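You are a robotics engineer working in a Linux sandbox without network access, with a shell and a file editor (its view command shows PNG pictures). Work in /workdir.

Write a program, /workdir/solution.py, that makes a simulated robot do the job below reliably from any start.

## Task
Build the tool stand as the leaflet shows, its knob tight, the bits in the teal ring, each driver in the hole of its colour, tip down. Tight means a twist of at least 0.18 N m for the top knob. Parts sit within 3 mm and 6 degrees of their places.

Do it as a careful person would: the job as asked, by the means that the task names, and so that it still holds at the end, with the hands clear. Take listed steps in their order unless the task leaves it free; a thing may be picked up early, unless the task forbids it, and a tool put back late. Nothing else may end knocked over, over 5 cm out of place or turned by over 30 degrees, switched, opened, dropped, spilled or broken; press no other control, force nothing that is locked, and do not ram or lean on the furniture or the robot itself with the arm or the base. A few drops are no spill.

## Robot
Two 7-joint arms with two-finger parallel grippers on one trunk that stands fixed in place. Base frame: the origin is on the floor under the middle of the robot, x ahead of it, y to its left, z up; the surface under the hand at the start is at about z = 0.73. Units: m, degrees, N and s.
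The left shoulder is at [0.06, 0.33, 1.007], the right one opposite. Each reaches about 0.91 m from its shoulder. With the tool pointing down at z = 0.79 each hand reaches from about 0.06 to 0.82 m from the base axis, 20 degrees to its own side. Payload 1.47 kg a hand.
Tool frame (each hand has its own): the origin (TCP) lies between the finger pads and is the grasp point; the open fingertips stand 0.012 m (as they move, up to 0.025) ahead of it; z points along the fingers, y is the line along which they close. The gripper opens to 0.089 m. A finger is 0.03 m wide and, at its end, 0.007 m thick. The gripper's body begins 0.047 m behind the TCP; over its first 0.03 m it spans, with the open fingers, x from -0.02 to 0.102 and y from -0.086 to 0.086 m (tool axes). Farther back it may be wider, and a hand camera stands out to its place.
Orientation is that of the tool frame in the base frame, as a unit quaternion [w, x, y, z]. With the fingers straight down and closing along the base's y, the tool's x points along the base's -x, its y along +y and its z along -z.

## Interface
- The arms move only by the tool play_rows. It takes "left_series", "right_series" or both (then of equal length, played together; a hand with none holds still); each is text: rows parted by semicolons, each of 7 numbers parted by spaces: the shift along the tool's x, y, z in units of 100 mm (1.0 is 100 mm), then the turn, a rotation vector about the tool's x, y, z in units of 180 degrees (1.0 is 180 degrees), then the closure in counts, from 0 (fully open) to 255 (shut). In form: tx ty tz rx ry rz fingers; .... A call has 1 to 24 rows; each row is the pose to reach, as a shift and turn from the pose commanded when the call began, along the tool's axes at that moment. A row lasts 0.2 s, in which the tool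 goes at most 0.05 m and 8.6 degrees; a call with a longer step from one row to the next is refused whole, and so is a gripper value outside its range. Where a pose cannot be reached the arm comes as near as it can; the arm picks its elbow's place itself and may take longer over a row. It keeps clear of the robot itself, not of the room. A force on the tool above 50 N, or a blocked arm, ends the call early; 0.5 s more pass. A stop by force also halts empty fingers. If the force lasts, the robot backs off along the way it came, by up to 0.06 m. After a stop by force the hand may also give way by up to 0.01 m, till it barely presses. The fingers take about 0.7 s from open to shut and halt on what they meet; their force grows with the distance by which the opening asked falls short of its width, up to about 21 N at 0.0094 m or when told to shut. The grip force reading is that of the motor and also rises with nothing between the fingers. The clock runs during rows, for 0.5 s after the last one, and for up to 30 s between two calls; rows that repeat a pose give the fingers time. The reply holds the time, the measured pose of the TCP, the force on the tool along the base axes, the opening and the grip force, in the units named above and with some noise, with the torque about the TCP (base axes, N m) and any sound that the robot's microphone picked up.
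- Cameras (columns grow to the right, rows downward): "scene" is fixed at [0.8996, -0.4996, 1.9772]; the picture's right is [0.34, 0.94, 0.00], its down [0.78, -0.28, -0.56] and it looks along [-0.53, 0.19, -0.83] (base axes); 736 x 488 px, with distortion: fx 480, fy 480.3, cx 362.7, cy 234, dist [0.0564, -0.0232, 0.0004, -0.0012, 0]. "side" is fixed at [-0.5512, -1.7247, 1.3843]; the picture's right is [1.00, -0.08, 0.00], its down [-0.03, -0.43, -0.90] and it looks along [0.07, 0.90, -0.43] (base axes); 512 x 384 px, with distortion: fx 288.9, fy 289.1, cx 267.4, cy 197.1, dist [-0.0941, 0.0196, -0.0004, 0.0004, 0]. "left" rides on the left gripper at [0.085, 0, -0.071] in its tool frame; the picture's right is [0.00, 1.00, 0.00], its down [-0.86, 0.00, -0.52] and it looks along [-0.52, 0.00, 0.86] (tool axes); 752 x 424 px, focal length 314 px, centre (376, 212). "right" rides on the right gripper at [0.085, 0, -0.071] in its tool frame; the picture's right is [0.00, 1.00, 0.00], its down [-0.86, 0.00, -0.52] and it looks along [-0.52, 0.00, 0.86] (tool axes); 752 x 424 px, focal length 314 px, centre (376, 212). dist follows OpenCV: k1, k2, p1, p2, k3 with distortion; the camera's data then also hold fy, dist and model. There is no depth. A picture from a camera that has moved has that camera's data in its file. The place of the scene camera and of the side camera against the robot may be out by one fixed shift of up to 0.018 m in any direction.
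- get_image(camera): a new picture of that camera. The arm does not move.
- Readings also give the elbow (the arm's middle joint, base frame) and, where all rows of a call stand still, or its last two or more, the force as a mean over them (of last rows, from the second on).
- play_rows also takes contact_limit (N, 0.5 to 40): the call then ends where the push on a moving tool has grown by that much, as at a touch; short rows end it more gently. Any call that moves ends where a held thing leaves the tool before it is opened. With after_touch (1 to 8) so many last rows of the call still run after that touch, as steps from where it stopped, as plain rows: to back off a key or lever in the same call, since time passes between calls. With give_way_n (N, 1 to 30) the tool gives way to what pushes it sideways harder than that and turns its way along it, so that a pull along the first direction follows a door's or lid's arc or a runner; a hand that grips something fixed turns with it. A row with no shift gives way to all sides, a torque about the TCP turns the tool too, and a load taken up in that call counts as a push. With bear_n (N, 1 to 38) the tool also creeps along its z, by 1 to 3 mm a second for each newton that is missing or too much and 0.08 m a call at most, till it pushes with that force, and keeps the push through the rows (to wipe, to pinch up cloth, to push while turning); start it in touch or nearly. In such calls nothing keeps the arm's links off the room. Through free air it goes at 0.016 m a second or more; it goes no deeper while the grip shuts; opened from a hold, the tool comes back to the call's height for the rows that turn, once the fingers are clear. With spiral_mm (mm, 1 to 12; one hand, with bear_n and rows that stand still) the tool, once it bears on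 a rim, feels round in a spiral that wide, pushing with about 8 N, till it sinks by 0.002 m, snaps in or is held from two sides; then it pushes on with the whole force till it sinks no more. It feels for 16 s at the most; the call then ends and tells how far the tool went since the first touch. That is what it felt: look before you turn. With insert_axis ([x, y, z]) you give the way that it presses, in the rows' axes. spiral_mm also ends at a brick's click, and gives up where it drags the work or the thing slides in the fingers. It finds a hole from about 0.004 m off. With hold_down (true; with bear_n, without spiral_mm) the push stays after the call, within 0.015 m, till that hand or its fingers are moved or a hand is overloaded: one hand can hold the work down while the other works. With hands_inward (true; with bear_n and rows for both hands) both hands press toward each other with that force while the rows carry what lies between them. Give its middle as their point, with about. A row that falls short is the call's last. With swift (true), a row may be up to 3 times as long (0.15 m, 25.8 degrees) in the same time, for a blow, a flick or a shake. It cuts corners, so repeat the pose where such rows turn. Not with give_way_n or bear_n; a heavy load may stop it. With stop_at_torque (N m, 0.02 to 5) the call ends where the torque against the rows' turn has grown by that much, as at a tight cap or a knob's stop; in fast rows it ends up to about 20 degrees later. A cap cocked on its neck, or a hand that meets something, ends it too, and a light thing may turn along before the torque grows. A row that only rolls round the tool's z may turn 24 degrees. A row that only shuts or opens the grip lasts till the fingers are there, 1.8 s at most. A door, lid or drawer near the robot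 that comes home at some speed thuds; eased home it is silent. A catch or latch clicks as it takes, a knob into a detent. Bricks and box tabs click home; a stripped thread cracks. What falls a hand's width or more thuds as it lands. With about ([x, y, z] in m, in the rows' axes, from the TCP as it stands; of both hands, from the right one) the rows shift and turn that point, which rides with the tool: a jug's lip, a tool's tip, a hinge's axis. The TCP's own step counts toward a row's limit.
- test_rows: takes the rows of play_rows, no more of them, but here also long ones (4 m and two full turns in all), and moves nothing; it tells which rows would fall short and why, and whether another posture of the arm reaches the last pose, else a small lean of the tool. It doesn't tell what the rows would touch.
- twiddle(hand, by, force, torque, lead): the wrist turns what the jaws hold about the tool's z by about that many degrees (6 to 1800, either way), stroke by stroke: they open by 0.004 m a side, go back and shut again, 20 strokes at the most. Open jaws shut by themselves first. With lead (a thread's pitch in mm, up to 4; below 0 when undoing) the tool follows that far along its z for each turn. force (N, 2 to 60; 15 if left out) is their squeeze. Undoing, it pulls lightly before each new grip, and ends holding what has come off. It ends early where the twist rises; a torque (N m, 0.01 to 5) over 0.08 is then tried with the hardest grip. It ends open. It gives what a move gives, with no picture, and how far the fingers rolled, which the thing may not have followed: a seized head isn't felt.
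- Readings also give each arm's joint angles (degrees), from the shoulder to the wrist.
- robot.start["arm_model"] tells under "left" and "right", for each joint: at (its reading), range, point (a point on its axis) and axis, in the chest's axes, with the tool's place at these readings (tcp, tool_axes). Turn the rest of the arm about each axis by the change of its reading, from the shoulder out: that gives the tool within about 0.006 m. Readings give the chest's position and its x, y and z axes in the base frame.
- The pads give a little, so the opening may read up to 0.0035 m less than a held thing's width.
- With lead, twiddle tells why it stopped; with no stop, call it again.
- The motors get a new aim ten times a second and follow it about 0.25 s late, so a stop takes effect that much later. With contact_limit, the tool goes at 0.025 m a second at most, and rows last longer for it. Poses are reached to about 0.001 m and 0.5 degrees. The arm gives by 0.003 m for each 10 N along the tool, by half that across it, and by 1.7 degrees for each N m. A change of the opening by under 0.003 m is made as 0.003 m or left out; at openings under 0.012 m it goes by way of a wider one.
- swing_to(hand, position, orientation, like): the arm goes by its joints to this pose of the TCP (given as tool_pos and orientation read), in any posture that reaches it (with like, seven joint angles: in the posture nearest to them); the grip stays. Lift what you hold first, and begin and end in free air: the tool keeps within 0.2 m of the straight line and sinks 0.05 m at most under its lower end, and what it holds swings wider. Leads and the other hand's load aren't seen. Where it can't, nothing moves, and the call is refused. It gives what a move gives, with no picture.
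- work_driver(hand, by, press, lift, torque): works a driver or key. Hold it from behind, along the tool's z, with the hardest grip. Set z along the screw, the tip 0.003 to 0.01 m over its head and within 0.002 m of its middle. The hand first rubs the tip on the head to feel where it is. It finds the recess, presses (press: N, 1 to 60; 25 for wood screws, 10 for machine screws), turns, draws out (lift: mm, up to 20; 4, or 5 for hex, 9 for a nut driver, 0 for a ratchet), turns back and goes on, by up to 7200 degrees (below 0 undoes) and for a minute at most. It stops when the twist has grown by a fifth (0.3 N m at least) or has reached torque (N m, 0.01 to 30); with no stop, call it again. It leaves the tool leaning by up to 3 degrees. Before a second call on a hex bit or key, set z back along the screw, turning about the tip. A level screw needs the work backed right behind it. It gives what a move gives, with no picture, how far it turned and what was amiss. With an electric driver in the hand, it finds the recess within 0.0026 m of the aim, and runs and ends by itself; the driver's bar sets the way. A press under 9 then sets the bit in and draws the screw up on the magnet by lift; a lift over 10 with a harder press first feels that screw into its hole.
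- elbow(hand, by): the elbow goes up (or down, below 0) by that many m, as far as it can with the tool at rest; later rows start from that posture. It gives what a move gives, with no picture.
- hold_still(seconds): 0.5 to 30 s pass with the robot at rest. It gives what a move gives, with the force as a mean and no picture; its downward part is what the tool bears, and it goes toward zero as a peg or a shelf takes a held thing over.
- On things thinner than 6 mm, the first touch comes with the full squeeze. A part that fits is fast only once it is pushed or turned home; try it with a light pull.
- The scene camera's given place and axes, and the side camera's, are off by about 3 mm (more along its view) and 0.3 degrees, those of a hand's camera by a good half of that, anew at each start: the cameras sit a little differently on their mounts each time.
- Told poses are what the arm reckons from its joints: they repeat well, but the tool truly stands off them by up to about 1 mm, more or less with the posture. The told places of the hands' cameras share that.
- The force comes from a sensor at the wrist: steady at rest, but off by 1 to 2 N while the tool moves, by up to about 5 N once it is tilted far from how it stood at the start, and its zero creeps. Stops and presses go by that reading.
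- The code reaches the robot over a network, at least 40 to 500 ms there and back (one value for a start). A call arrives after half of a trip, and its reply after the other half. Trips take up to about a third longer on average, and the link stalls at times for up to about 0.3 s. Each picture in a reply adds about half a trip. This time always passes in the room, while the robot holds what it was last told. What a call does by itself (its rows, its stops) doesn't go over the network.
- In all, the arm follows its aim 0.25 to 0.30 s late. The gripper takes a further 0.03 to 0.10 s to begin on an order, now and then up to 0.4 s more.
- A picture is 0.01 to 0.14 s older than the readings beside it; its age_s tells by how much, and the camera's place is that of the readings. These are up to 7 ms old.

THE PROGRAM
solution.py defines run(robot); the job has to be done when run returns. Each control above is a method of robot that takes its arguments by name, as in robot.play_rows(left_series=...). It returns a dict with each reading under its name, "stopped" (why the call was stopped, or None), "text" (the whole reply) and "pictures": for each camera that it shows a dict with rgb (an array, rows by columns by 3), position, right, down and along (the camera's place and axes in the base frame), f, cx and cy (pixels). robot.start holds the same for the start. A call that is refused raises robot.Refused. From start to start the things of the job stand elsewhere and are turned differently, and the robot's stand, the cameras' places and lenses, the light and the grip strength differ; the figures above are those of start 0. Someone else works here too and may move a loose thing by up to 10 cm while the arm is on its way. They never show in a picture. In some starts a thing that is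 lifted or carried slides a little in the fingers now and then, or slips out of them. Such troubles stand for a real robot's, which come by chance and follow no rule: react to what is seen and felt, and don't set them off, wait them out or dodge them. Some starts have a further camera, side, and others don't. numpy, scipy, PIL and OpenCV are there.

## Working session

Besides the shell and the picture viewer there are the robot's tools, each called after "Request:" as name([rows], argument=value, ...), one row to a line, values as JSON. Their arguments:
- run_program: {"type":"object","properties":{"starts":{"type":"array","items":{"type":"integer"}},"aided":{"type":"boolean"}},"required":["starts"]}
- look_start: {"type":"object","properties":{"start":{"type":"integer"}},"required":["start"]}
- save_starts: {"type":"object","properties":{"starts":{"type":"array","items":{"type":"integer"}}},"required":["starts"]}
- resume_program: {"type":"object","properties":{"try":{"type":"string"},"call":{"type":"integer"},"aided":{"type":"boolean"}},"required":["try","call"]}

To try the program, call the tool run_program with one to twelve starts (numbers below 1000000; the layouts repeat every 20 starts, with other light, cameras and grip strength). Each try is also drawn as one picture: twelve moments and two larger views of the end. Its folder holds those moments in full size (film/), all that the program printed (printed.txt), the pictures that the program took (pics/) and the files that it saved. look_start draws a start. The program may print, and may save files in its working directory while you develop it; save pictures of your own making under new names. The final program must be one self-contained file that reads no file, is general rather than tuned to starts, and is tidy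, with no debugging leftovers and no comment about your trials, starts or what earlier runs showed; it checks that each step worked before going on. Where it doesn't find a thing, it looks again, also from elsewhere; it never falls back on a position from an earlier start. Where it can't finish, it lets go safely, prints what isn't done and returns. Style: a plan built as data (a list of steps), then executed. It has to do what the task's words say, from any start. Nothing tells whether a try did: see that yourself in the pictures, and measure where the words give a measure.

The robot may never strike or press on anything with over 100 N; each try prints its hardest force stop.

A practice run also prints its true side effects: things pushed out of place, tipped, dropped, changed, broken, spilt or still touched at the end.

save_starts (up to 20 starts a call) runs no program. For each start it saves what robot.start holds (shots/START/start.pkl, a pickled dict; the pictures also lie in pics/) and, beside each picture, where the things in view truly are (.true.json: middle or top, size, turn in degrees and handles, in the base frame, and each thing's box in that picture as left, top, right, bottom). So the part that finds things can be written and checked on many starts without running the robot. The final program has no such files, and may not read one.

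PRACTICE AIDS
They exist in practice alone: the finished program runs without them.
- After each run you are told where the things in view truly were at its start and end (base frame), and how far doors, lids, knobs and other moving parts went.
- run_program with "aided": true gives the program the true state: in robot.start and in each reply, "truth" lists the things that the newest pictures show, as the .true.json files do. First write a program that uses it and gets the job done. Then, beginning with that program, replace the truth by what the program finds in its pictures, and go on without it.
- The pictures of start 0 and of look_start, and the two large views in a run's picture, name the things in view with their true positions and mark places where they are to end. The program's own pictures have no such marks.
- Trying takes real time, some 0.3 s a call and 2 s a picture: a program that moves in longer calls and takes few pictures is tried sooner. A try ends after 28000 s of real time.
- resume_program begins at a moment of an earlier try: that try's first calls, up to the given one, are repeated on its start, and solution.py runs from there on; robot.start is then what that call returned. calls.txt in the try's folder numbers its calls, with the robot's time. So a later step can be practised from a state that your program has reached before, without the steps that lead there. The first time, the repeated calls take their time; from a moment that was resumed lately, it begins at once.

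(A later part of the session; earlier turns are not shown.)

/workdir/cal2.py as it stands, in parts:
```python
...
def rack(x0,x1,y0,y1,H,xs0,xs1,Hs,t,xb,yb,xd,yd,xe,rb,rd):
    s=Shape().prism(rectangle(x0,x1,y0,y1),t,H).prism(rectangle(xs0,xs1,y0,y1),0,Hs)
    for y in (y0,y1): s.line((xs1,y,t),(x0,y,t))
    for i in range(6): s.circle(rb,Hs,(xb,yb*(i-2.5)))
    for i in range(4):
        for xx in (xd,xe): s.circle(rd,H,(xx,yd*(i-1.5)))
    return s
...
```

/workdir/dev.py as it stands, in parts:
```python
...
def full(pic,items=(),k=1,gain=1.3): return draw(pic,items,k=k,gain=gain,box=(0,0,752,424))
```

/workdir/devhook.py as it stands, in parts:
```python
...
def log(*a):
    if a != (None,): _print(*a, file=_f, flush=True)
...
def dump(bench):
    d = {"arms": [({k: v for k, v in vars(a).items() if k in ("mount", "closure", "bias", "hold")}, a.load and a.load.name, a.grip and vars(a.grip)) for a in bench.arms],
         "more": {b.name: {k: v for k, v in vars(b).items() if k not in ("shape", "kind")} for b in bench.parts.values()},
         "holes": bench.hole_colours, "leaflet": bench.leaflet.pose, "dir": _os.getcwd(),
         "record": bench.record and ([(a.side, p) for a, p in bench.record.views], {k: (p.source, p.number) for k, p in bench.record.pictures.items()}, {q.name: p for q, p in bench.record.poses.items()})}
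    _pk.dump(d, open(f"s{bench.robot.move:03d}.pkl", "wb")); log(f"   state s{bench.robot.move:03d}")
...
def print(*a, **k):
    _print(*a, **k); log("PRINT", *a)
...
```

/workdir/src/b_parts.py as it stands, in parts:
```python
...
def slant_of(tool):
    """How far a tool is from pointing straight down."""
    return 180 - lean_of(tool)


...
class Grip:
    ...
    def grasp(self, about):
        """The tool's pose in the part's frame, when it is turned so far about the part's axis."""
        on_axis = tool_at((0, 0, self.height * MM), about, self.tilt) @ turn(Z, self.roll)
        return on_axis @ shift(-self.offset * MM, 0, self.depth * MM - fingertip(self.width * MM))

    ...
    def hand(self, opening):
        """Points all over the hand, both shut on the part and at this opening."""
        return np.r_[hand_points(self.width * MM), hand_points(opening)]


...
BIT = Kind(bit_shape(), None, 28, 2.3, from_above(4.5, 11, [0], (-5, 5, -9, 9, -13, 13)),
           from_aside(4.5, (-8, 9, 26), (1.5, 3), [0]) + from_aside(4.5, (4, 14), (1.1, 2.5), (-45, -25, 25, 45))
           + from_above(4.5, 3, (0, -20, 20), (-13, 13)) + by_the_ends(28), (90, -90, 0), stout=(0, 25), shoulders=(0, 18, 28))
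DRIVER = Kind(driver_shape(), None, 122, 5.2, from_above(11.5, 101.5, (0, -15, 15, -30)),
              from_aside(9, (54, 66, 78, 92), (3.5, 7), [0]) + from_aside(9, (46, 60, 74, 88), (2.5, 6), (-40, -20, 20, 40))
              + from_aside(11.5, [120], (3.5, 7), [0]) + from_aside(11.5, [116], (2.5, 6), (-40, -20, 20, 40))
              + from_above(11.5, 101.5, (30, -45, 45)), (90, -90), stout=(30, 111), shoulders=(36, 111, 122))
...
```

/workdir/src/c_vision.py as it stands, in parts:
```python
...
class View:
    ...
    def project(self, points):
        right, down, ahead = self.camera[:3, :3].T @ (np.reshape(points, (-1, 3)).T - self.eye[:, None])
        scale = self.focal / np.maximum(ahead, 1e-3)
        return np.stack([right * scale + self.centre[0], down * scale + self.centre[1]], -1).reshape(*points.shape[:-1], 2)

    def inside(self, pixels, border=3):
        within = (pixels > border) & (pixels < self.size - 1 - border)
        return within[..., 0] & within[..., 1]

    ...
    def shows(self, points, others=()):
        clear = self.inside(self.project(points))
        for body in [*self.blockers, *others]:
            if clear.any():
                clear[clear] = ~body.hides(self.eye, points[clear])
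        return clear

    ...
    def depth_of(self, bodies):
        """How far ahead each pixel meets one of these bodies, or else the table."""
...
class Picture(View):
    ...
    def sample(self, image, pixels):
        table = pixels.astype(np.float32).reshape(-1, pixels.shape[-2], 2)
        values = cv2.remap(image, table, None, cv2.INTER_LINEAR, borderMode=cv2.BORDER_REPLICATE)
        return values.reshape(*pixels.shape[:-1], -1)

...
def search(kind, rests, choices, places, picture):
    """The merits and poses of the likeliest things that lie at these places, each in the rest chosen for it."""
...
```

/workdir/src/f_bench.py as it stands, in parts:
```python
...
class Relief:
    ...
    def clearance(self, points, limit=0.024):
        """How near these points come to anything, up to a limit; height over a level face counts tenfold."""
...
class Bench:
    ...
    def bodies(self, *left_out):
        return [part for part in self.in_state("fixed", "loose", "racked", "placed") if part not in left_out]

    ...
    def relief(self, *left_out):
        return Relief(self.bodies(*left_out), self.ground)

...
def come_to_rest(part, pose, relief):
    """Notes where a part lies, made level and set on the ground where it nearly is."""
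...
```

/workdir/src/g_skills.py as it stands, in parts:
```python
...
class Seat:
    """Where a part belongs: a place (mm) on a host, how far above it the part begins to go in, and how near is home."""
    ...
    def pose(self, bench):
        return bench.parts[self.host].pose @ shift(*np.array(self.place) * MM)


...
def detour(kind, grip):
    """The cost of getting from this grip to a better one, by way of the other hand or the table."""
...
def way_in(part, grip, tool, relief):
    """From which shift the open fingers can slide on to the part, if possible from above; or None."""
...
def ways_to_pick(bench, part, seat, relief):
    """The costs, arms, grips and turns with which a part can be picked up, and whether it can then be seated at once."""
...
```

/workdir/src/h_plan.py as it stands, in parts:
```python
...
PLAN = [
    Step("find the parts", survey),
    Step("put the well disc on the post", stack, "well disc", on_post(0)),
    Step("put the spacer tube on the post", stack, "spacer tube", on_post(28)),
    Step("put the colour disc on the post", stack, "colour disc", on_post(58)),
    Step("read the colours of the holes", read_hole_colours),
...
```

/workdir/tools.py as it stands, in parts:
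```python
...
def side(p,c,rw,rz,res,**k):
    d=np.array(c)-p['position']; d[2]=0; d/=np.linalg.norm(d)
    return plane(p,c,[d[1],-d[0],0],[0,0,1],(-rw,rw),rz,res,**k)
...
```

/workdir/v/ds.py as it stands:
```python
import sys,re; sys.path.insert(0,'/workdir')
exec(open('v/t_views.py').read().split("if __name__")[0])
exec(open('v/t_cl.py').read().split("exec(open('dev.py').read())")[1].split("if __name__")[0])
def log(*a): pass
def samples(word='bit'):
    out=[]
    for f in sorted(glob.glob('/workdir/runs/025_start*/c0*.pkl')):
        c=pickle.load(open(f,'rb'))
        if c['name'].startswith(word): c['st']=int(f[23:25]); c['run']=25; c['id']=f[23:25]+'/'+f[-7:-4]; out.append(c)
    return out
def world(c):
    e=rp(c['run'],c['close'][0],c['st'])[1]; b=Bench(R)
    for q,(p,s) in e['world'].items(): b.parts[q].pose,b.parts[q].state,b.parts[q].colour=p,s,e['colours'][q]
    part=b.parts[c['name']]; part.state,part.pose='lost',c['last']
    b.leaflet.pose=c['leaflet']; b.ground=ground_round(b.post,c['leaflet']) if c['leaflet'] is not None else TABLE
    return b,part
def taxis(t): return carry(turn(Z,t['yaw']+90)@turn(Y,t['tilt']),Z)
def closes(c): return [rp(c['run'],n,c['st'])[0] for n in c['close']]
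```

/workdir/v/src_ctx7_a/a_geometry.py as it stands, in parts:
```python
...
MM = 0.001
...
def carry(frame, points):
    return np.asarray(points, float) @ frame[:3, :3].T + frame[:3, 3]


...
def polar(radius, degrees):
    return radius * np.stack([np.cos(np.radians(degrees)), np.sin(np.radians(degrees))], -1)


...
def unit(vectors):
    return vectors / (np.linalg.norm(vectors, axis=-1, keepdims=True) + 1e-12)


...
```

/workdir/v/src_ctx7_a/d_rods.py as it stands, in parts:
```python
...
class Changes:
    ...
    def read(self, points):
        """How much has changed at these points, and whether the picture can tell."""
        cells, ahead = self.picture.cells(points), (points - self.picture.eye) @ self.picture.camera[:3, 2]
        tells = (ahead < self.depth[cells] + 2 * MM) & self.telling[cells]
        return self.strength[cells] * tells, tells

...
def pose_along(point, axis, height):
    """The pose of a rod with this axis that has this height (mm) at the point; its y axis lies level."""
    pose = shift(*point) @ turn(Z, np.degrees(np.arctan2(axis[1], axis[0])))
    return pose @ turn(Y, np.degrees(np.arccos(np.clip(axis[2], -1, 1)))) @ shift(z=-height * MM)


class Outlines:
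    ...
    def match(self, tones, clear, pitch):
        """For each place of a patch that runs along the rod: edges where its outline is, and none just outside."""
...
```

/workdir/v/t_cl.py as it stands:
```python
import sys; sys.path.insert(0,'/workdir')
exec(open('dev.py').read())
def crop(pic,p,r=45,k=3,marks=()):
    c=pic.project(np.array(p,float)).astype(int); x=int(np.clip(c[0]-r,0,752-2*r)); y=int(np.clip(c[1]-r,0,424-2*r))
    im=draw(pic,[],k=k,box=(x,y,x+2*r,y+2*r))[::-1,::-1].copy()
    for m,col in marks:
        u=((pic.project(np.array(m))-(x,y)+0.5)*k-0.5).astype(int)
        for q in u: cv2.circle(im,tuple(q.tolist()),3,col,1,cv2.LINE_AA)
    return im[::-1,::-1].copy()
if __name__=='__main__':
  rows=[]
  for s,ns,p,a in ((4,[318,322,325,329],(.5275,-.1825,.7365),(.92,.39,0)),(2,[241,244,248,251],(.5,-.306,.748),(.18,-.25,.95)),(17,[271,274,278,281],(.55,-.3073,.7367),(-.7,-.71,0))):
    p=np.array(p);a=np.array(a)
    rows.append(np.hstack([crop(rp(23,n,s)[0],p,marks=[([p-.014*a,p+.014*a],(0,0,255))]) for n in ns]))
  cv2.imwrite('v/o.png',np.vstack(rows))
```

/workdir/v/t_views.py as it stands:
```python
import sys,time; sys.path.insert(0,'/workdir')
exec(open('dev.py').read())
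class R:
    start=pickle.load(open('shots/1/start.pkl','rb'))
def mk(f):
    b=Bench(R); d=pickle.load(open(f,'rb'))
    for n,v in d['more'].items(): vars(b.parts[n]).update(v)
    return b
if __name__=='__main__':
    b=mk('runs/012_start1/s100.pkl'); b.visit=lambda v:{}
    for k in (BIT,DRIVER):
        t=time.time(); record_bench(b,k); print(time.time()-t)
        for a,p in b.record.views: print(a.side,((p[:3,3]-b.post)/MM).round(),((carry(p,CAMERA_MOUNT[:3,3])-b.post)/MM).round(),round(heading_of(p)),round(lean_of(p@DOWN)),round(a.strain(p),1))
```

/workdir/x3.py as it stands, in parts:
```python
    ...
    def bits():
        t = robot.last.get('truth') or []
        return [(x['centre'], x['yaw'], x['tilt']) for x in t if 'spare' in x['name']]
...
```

View /workdir/v/o.png

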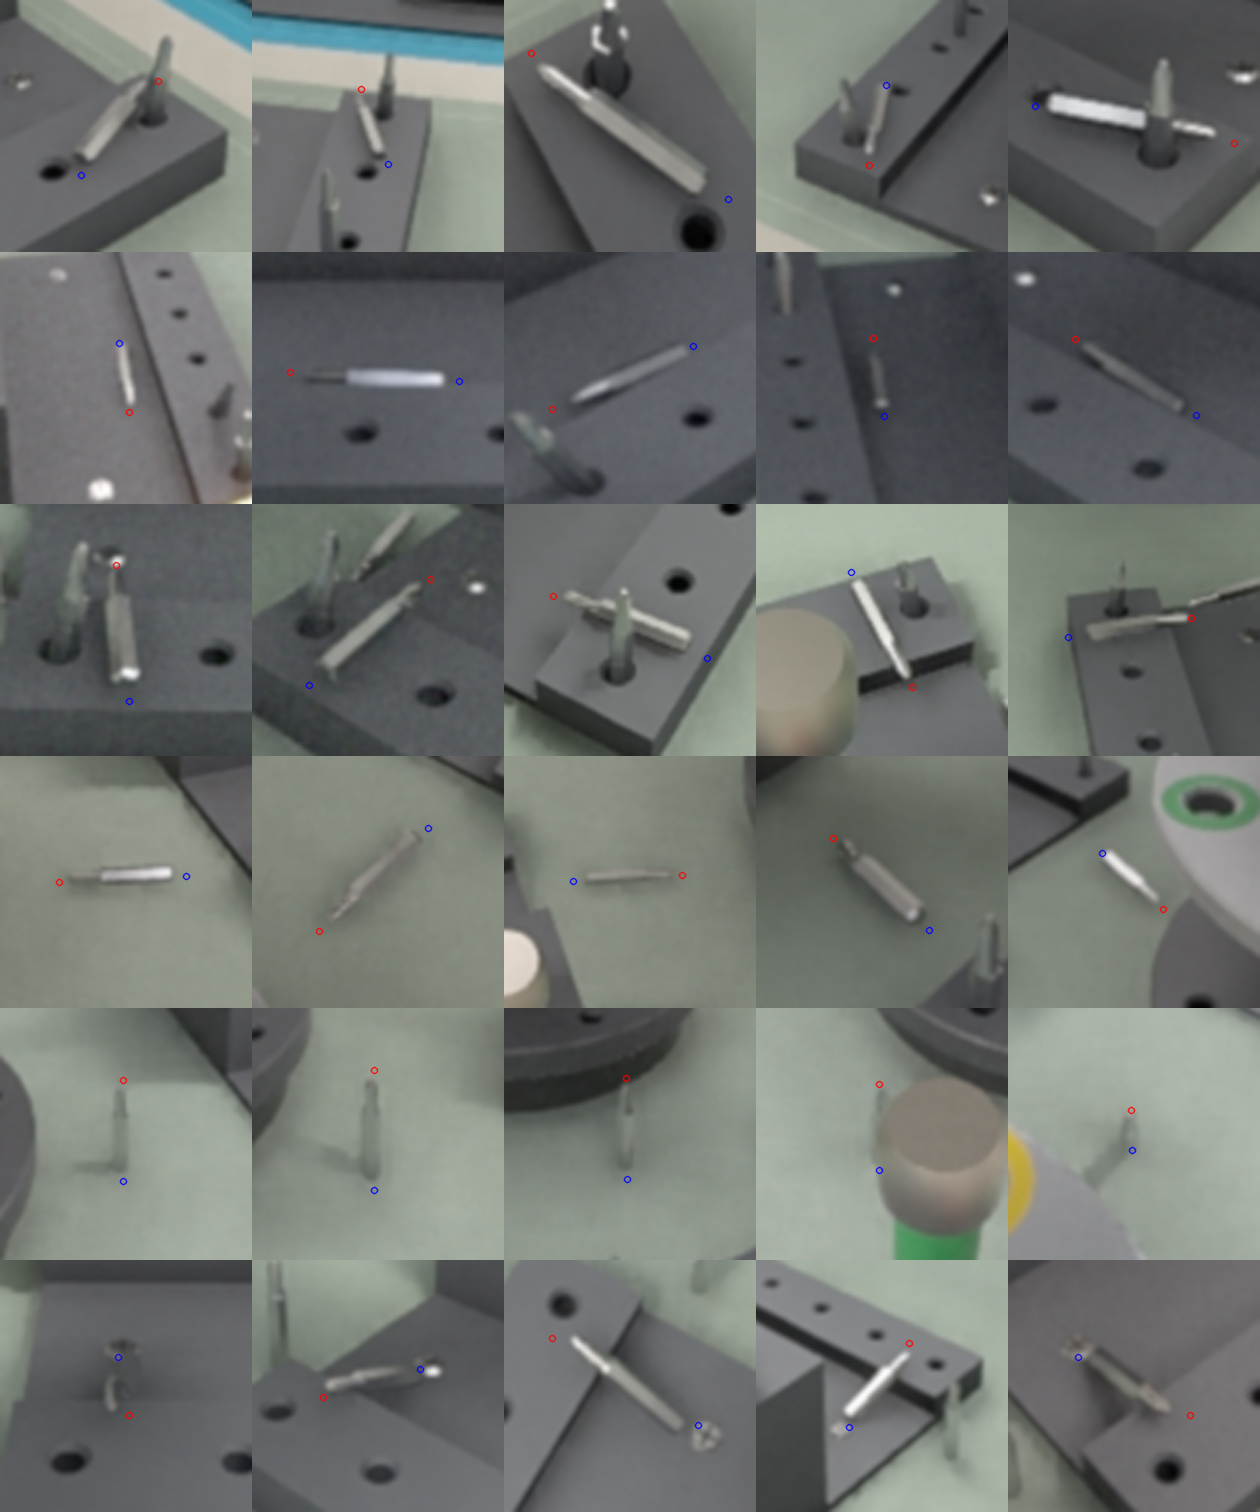

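```bash
cd /workdir && cat > v/cover.py <<'E'
exec(open('/workdir/v/ds.py').read())
word=sys.argv[1]; only=sys.argv[2:]
for c in samples(word):
    t=c['truth']
    if not t or (only and c['id'] not in only): continue
    b,part=world(c); kind=part.kind
    for q in b.parts.values():
        if q.kind is kind and q is not part and q.state=='loose': q.state='gone'
    if kind is DRIVER:
        for q in b.parts.values():
            if q.kind is BIT and q.state=='loose': q.state='gone'
    t0=time.time(); relief=b.relief(part)
    come_to_rest(part,pose_along(np.array(t['centre'])-(0,0,.0004),taxis(t),kind.height/2),relief)
    seat=[s for s in PLAN if s.part==c['name']][0].seat if kind is BIT else Seat("rack",tuple(part.slot[:3,3]/MM),48,20)
    W=ways_to_pick(b,part,seat,relief); out=None; n=0
    for o in W[:400]:
        g=o[2]; tool=part.pose@g.grasp(o[3]); n+=1
        if way_in(part,g,tool,relief) is not None:
            out=f"{o[0]:.0f} {o[1].side[0]} {'direct' if o[4] else 'hand' if detour(kind,g)==22 else 'lay'} w{g.width} h{g.height:.0f} t{g.tilt} o{g.offset:.0f} d{g.depth} slant{slant_of(tool):.0f} clr{relief.clearance(carry(tool,g.hand(g.gape)))/MM:.1f} #{n}"; break
    print(c['id'],((part.middle-b.rack.pose[:3,3])/MM).round(),t['tilt'],'r%.0f'%(np.linalg.norm((part.middle-b.post)[:2])/MM),len(W),out,'%.0fs'%(time.time()-t0))
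E
python3 v/cover.py bit
```

```text
27/168 [125. 321.   2.] 90 r144 30 36 l hand w4.5 h-8 t90 o0 d1.5 slant0 clr2.3 #1 3s
27/220 [-1. 37. 20.] 0 r173 296 5 r direct w4.5 h11 t0 o-13 d0 slant0 clr18.6 #1 2s
27/278 [ 11. 122.   3.] 90 r87 2 52 r lay w4.5 h26 t90 o0 d1.5 slant0 clr1.7 #1 1s
27/390 [  1. -55.  14.] 90 r263 9 30 r hand w4.5 h-8 t-90 o0 d1.5 slant0 clr3.7 #1 1s
27/449 [  5. -18.  14.] 90 r226 30 34 r hand w4.5 h4 t-65 o-14 d1.1 slant25 clr4.1 #1 1s
28/236 [-1. 63. 20.] 0 r148 636 5 r direct w4.5 h11 t0 o-9 d0 slant0 clr15.6 #1 2s
28/289 [-1. 43. 25.] 29 r166 57 11 r direct w4.5 h13 t-20 o-13 d0 slant10 clr15.8 #1 2s
28/345 [ 8. 95.  4.] 90 r114 12 48 l lay w4.5 h26 t-90 o0 d1.5 slant0 clr2.3 #1 1s
28/401 [ 49. 123.  16.] 0 r81 76 7 l direct w4.5 h11 t0 o-13 d0 slant0 clr10.0 #1 2s
28/455 [23. 12.  6.] 90 r195 8 49 r lay w28 h14 t90 o-14 d1.1 slant30 clr3.2 #1 1s
28/515 [-41.  67.   3.] 90 r160 40 35 r hand w4.5 h-8 t90 o0 d1.5 slant0 clr2.3 #1 1s
29/161 [-1. 62. 20.] 10 r150 372 7 r direct w4.5 h11 t0 o-13 d0 slant10 clr13.9 #1 2s
29/221 [37. 79.  2.] 90 r126 0 None 1s
29/279 [ 3. 54. 14.] 90 r157 41 31 r hand w4.5 h-8 t-90 o0 d1.5 slant0 clr3.2 #1 1s
29/339 [-0. -1. 14.] 90 r211 25 40 r hand w4.5 h4 t-65 o-14 d1.1 slant25 clr3.7 #1 1s
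30/202 [-0. 62. 20.] 0 r149 618 4 l direct w4.5 h11 t0 o13 d0 slant0 clr18.7 #1 2s
30/265 [ 25. 105.   3.] 90 r102 2 47 l lay w4.5 h9 t-90 o0 d1.5 slant0 clr2.3 #1 1s
30/329 [ 47. 222. 111.] 90 r18 8 43 l lay w28 h14 t90 o13 d1.5 slant0 clr4.0 #1 1s
30/391 [  2. -12.  14.] 90 r221 20 36 r hand w4.5 h4 t-65 o-14 d1.1 slant25 clr3.4 #1 1s
30/456 [-1. 12. 14.] 90 r198 50 34 r hand w4.5 h-8 t90 o0 d1.5 slant0 clr2.5 #1 1s
30/519 [ 56. 156.  30.] 90 r53 0 None 1s
32/164 [ 0. 62. 20.] 0 r149 596 5 l direct w4.5 h11 t0 o13 d0 slant0 clr18.5 #1 2s
32/222 [ 34. 117.  14.] 0 r90 168 6 l direct w4.5 h11 t0 o-9 d0 slant0 clr10.4 #1 3s
32/280 [ 45. 296.   3.] 90 r90 7 36 l hand w4.5 h-8 t-90 o0 d1.5 slant0 clr2.3 #1 1s
32/340 [ 49. 163.  96.] 0 r44 98 12 r direct w4.5 h11 t0 o13 d0 slant0 clr2.7 #1 2s
32/399 [ 10. 141.  14.] 0 r73 78 9 l direct w4.5 h13 t-20 o-13 d0 slant20 clr6.4 #1 1s
34/275 [ 11. 100.  14.] 0 r109 273 5 l direct w4.5 h11 t0 o9 d0 slant0 clr13.1 #1 2s
34/338 [ 54. 141.   2.] 90 r67 0 None 1s
34/399 [-1. 13. 20.] 0 r197 520 4 r direct w4.5 h11 t0 o-9 d0 slant0 clr16.0 #1 2s
34/463 [ 0. -8. 26.] 0 r217 842 5 r direct w4.5 h11 t0 o9 d0 slant0 clr9.2 #1 2s
34/591 [ -7. 132.   2.] 90 r88 8 35 l hand w4.5 h-8 t-90 o0 d1.5 slant0 clr2.3 #1 1s
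35/163 [ 54. 230. 110.] 90 r29 4 46 l lay w4.5 h26 t-90 o0 d1.5 slant0 clr2.3 #1 1s
35/220 [21. 83. 15.] 0 r123 154 6 l direct w4.5 h11 t0 o13 d0 slant0 clr6.7 #1 2s
35/282 [ 15. 137.  15.] 0 r72 66 12 l direct w4.5 h13 t-20 o-13 d0 slant20 clr6.2 #1 1s
35/340 [19. 56. 12.] 68 r152 36 14 l direct w4.5 h13 t-20 o-13 d0 slant48 clr4.5 #1 1s
35/398 [23. 51. 10.] 110 r156 6 51 l lay w4.5 h14 t135 o-14 d1.1 slant25 clr3.1 #1 1s
35/458 [ 24. 177. 116.] 15 r33 305 5 l direct w4.5 h11 t0 o-13 d0 slant15 clr10.5 #1 2s
36/205 [  9. 130.   2.] 90 r83 4 60 r lay w28 h14 t90 o-14 d1.1 slant0 clr1.2 #1 1s
36/260 [164. 235.   2.] 90 r127 2 49 l lay w28 h14 t90 o14 d1.1 slant40 clr3.8 #1 1s
36/317 [-0. 13. 20.] 0 r198 226 4 r direct w4.5 h11 t0 o-9 d0 slant0 clr15.1 #1 1s
36/370 [ 49. 163.  95.] 0 r43 38 13 r direct w4.5 h13 t20 o13 d0 slant20 clr3.2 #1 1s
36/425 [ -0. 134.   6.] 76 r83 9 48 r lay w4.5 h4 t135 o-14 d1.1 slant59 clr7.1 #1 1s
36/482 [ 2. -3. 14.] 90 r213 26 34 r hand w4.5 h-8 t90 o0 d1.5 slant0 clr2.5 #1 1s
38/169 [ 24. 138.  15.] 0 r68 26 15 l direct w4.5 h13 t-20 o-13 d0 slant20 clr3.9 #1 1s
38/231 [206. 113.   6.] 90 r189 0 None 1s
38/294 [-1. 13. 20.] 0 r196 498 4 r direct w4.5 h11 t0 o-13 d0 slant0 clr19.2 #1 2s
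38/360 [ 37. 124.  15.] 0 r79 88 9 l direct w4.5 h11 t0 o-13 d0 slant0 clr5.7 #1 2s
38/422 [ -0. -37.  20.] 0 r245 536 3 r direct w4.5 h11 t0 o-9 d0 slant0 clr16.3 #1 2s
39/191 [ 80. 275.   3.] 90 r81 0 None 1s
39/248 [22. 87. 15.] 0 r120 198 6 r direct w4.5 h11 t0 o13 d0 slant0 clr10.0 #1 2s
39/306 [ 17. 124.  15.] 0 r85 165 7 r direct w4.5 h11 t0 o-13 d0 slant0 clr10.5 #1 2s
39/361 [  0. -12.  20.] 0 r220 242 5 r direct w4.5 h11 t0 o13 d0 slant0 clr17.7 #1 1s
39/420 [-28.  74.   3.] 90 r148 34 35 r hand w4.5 h-8 t90 o0 d1.5 slant0 clr2.3 #1 1s
39/477 [ 4. 44. 14.] 90 r165 44 36 r hand w4.5 h4 t-65 o-14 d1.1 slant25 clr3.2 #1 1s
```

```bash
cd /workdir && cat > v/k3.py <<'E'
import glob,re,numpy as np
n={}
for d in sorted(glob.glob('runs/01[2-9]*_start*')+glob.glob('runs/02[0-4]*_start*')):
    try: L=open(d+'/log.txt').read().split('\n')
    except: continue
    step='';g=None;dr=False
    for i,l in enumerate(L):
        if l.startswith('== '): step=l[3:]
        m=re.match(r'\s+#(\d+) t(\d+) (\w+) (\w) \[([^\]]*)\] o([\d.]+)',l)
        if l.startswith('gripped'):
            g=last; k='bit' if 'put bit' in step else 'driver' if 'driver' in step else 'big'; n[k]=n.get(k,0)+1
        if m:
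            last=(int(m.group(2)),np.array(m.group(5).split(','),float))
            if 'left the tool' in l and g is not None:
                tr=[re.search(r'TRUE (\[[^\]]*\] tilt \d+)',k) for k in L[i:i+60]]; tr=[t.group(1) for t in tr if t]
                print(d[5:],step[4:20],m.group(3),re.search(r'row \d+',l).group(0),'dt',last[0]-g[0],((last[1]-g[1])*1e3).round(), tr[:1] if 'bit' in step else '', g[1].round(3) if 'bit' in step else '')
print(n)
E
python3 v/k3.py
```

```text
012_start0 bit 5 in the tea play15 row 11 dt 4 [ 64. 120. 128.] [] [ 0.545 -0.149  0.767]
012_start1 the matching dri play6 row 5 dt 2 [-0.  0. 43.]  
012_start2 bit 3 in the tea play23 row 8 dt 4 [20. 51. 70.] [] [ 0.496 -0.249  0.767]
012_start4 bit 5 in the tea play15 row 11 dt 4 [ 59. 111. 117.] [] [ 0.496 -0.2    0.768]
017_start6 bit 3 in the tea play3 row 3 dt 1 [-1.  0. 19.] ['[0.449, -0.186, 0.744] tilt 90'] [0.47  0.047 0.874]
018_start10 the colour disc  play3 row 3 dt 1 [-0.  0. 20.]  
018_start10 w the knob tight play13 row 6 dt 3 [78. 90. 70.]  
018_start11 bit 3 in the tea play20 row 7 dt 3 [20. 53. 51.] ['[0.424, -0.081, 0.736] tilt 90'] [ 0.39  -0.103  0.77 ]
018_start11 bit 1 in the tea play3 row 3 dt 1 [-1.  0. 20.] ['[0.398, -0.157, 0.748] tilt 0'] [ 0.386 -0.158  0.769]
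018_start12 the colour disc  play24 row 6 dt 5 [ -5. -14. 148.]  
018_start12 bit 4 in the tea play11 row 4 dt 4 [ 8. 82. 60.] ['[0.491, -0.141, 0.744] tilt 90'] [ 0.495 -0.125  0.769]
018_start13 the teal ring on play3 row 3 dt 2 [ 0.  0. 20.]  
018_start14 bit 4 in the tea play11 row 4 dt 4 [ 8. 69. 54.] ['[0.398, -0.183, 0.748] tilt 0'] [ 0.394 -0.175  0.769]
023_start1 the teal ring on play23 row 4 dt 3 [20. 32. 39.]  
023_start17 bit 1 in the tea play12 row 5 dt 4 [ 6. 64. 68.] [] [ 0.498 -0.318  0.77 ]
023_start2 bit 1 in the tea play5 row 1 dt 2 [-0. -0. 21.] ['[0.5, -0.306, 0.748] tilt 14'] [ 0.497 -0.316  0.769]
023_start4 the spacer tube  play12 row 1 dt 3 [-0.  0. 26.]  
023_start4 w the knob tight play14 row 8 dt 4 [ 86. 152.  88.]  
023_start4 bit 5 in the tea play16 row 5 dt 3 [20. 35. 55.] ['[0.527, -0.183, 0.736] tilt 90'] [ 0.493 -0.197  0.77 ]
023_start6 the teal ring on play19 row 8 dt 5 [73. 58. 72.]  
023_start6 bit 3 in the tea play24 row 6 dt 4 [14. 32. 40.] ['[0.456, -0.178, 0.744] tilt 90'] [ 0.441 -0.196  0.769]
{'big': 147, 'bit': 223, 'driver': 184}
```

```bash
cd /workdir && cat > v/bits.py <<'E'
ZONES = [(-4.5, -1.5), (-1, 1), (1.5, 8.5), (9, 16.5), (17, 19), (19.5, 26.5), (27, 29), (29.5, 32.5)]
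PITCH = np.array([0.7, 0.36])
class BitFinder:
    def __init__(self, picture, others):
        self.picture = picture
        plain = [body for body in others if not body.kind.is_rod]
        depth = picture.depth_of(plain)
        known = np.uint8(picture.depth_of(others + picture.blockers) < depth)
        for body in plain:
            for x, y, z, radius in body.shape.marks:
                rim = carry(body.pose, np.c_[polar(radius, np.arange(0, 360, 30)) + (x, y), np.full(12, z)])
                if picture.shows(rim[:1] + 0.5*MM*Z, plain).any():
                    cv2.fillConvexPoly(known, np.int32(picture.project(rim).round()), 1)
        depth = np.float32(depth * (cv2.dilate(known, np.ones((3, 3))) == 0))
        self.layers = np.dstack([np.log(picture.rgb + 20), depth])

    def patch(self, axis, middles):
        picture, centre = self.picture, middles.mean(0)
        across = np.cross(axis, unit(centre - picture.eye))
        weight, across = np.linalg.norm(across), unit(across)
        sights, normal = middles - picture.eye, np.cross(axis, across)
        places = picture.eye + sights * ((centre - picture.eye) @ normal / (sights @ normal))[:, None] - centre
        places = places @ np.c_[axis, across] / (PITCH * MM)
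        reach = np.minimum(np.abs(places).max(0) + (31, 19), 90).astype(int)
        lengths, widths = (np.arange(-count, count + 1) * step * MM for count, step in zip(reach, PITCH))
        points = centre + lengths[:, None, None] * axis + widths[:, None] * across
        pixels = picture.project(points)
        patch = picture.sample(self.layers, pixels)
        ahead = (points - picture.eye) @ picture.camera[:3, 2]
        clear = np.float32(picture.inside(pixels) & (ahead < patch[..., 3] + 3 * MM))
        return patch[..., :3], clear, places + reach, weight

def cues(tones, clear):
    def aside(layer, mm):
        return np.roll(layer, round(mm / PITCH[1]), 1)
    def soft(value, half):
        return value / (value + half)
    def size(v): return np.sqrt(np.sum(v*v,-1))
    smooth = cv2.blur(tones, (1, 3))
    flanks = [aside(cv2.blur(smooth, (2, 1)), side * 3.6) for side in (-1, 1)]
    low, high = np.minimum(*flanks), np.maximum(*flanks)
    def apart(mm):
        tone = aside(smooth, mm)
        return size(tone - np.clip(tone, low, high))
    core = np.max([apart(mm) for mm in (-0.7, 0, 0.7)], 0)
    rims = [apart(mm) for mm in (-1.8, 1.8)]
    along, across = np.gradient(tones, axis=(0, 1))
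    across = cv2.blur(across, (1, 5))
    edge = soft(size(across), 0.015)
    def pair(mm): return (aside(edge, mm) + aside(edge, -mm)) / 2
    def both(mm): return np.minimum(aside(edge, mm), aside(edge, -mm))
    step = soft(cv2.blur(size(along), (7, 1)), 0.02)
    wide = soft(np.minimum(aside(size(along),3.6),aside(size(along),-3.6)), 0.02)
    rim=(rims[0]+rims[1])/2
    F=[np.ones_like(clear), soft(core, 0.06), soft(rim, 0.04), rim/(core+rim+0.02), pair(1.1), pair(2.2), both(2.2), pair(3.6), step, wide, both(1.1)]
    return np.dstack(F) * clear[..., None]
NAMES='one core rim ratio e1 e2 b2 e3 step wide b1'.split()
def zone_kernels():
    h = 14 + PITCH[0] * np.arange(-27, 28)
    K = np.array([(h >= a - .01) & (h <= b + .01) for a, b in ZONES], np.float32)
    return K / K.sum(1, keepdims=True)
ZK = zone_kernels()
def merit_map(C, W):
    k = np.float32(ZK.T @ W)
    return sum(cv2.filter2D(np.ascontiguousarray(C[..., j]), -1, k[:, j:j + 1], borderType=cv2.BORDER_CONSTANT) for j in range(C.shape[2]))
def feat_at(C, i, j):
    P = np.pad(C[:, j], ((27, 27), (0, 0)))
    return ZK @ P[i:i + 55]
E
cat > v/tr1.py <<'E'
exec(open('/workdir/v/ds.py').read()); exec(open('/workdir/v/bits.py').read())
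# cache patches: true axis, flipped, and a set of wrong axes
rng=np.random.default_rng(0); D=[]
for c in samples():
    t=c['truth']
    if not t: continue
    b,part=world(c); p=np.array(t['centre']); a=taxis(t)
    if np.linalg.norm(carry(c['guess'],(0,0,.014))-p)>0.025: continue
    oth=b.bodies(part)
    for k,pic in enumerate(closes(c)):
        f=BitFinder(pic,oth); box=p+np.array([[x,y,z] for x in(-1,1) for y in(-1,1) for z in (0,)])*0.012
        pts=np.r_[[p],box]
        axes=[a,-a]+([Z] if a[2]<.7 else [])+[np.r_[polar(1,y),0] for y in rng.uniform(0,360,6)]
        axes=axes[:2]+[x for x in axes[2:] if np.linalg.norm(np.cross(unit(np.cross(x,p-pic.eye)),unit(np.cross(a,p-pic.eye))))>.3]
        P=[f.patch(x,pts) for x in axes]
        D.append((c['id'],k,t['tilt'],[(np.float16(q[0]),np.uint8(q[1]),q[2][0],q[3]) for q in P]))
pickle.dump(D,open('v/patches.pkl','wb')); print(len(D))
ims=[]
for d in D[::4][:60]:
    T,cl,pl,w=d[3][0]; i,j=pl.round().astype(int); im=np.exp(np.float32(T[i-31:i+32,j-19:j+20]))-20; m=cl[i-31:i+32,j-19:j+20]
    im=np.clip(im/np.median(im)*110,0,255); im[m==0]*=(1,.6,.6)
    ims.append(cv2.resize(np.uint8(im[::-1,:,::-1]),(78,250)))
ims+=[ims[0]*0]*(60-len(ims))
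cv2.imwrite('v/o.png',np.vstack([np.hstack(ims[k:k+20]) for k in (0,20,40)]))
E
time python3 v/tr1.py
```

```text
253
real	1m14.776s
user	1m11.262s
sys	0m3.461s
```

View /workdir/v/o.png

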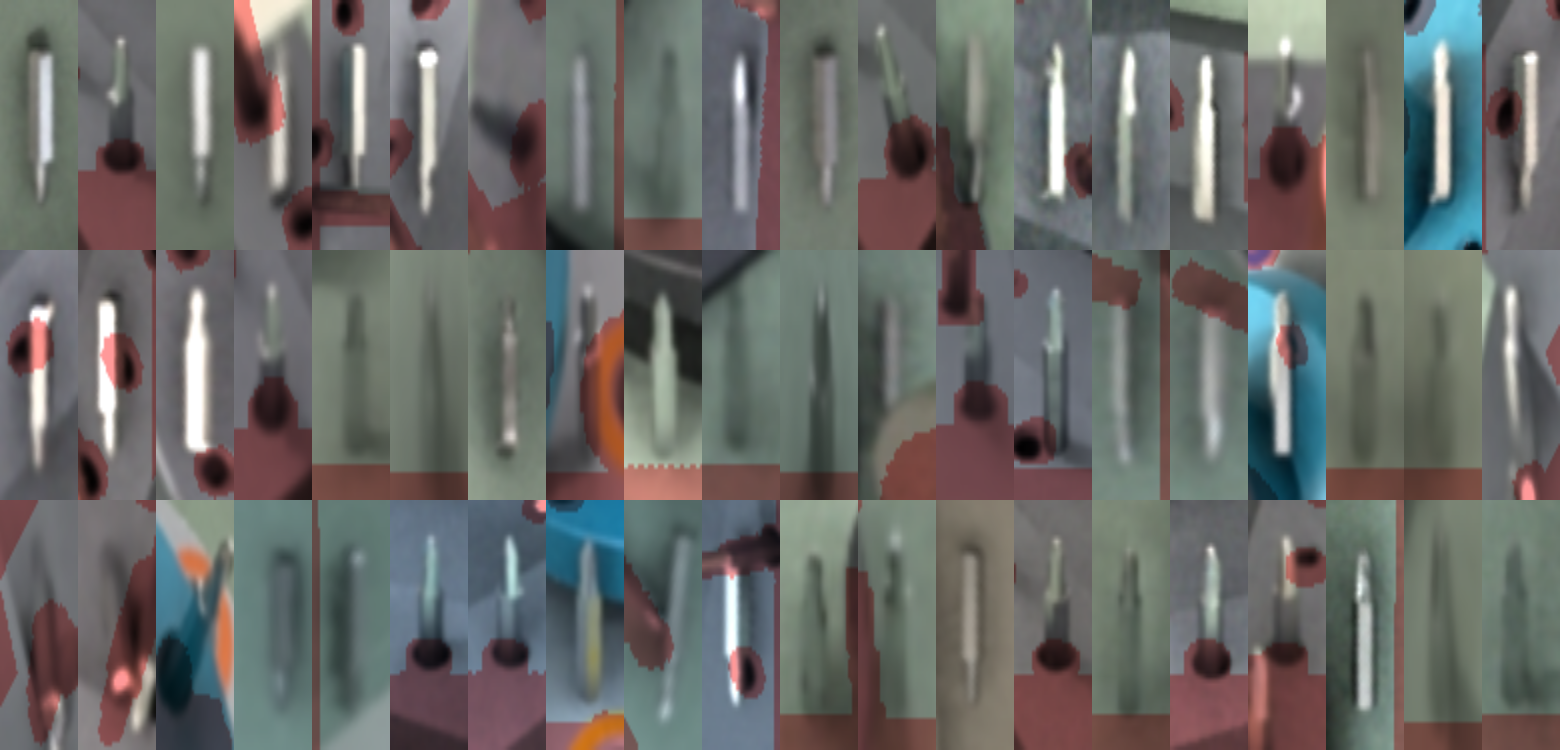

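```bash
cd /workdir && ls && wc -l src/*.py && cat build.py && ls v | head -100
```

```text
ML3.npy
build.py
cal1.py
cal2.py
dev.py
devhook.py
fl.sh
lg.sh
lib0.py
mont.py
o1
o2
pics
runs
shots
sm.sh
solution.py
src
start0
t1.py
t_cal.py
t_cal2.py
t_det.py
tools.py
v
x1.py
x2.py
x3.py
   230 src/a_geometry.py
   266 src/b_parts.py
   280 src/c_vision.py
   200 src/d_rods.py
   152 src/e_arm.py
   591 src/f_bench.py
   411 src/g_skills.py
   189 src/h_plan.py
  2319 total
import glob,sys,re
s=''.join(open(f).read() for f in sorted(glob.glob('/workdir/src/[a-z]_*.py')))
if 'final' in sys.argv:
    s=''.join(l for l in s.splitlines(True) if not l.strip().startswith('log('))
else:
    s+=open('/workdir/devhook.py').read()
    for a in sys.argv[1:]: s+='\n'+open(a).read()
open('/workdir/solution.py','w').write(s); compile(s,'solution.py','exec')
a.png
b.png
bits.py
collect.py
cover.py
drop.py
ds.py
f1.py
f2.py
held.py
inject.py
k1.py
k2.py
k3.py
k4.py
lf.py
lf2.py
m1.py
o.png
patches.pkl
s1.py
s2.py
s3.py
s4.py
slide.py
src_ctx3_a
src_ctx4_a
src_ctx5_a
src_ctx6_a
src_ctx7_a
t_cl.py
t_hold.py
t_views.py
tilts.py
tr1.py
x.py
```

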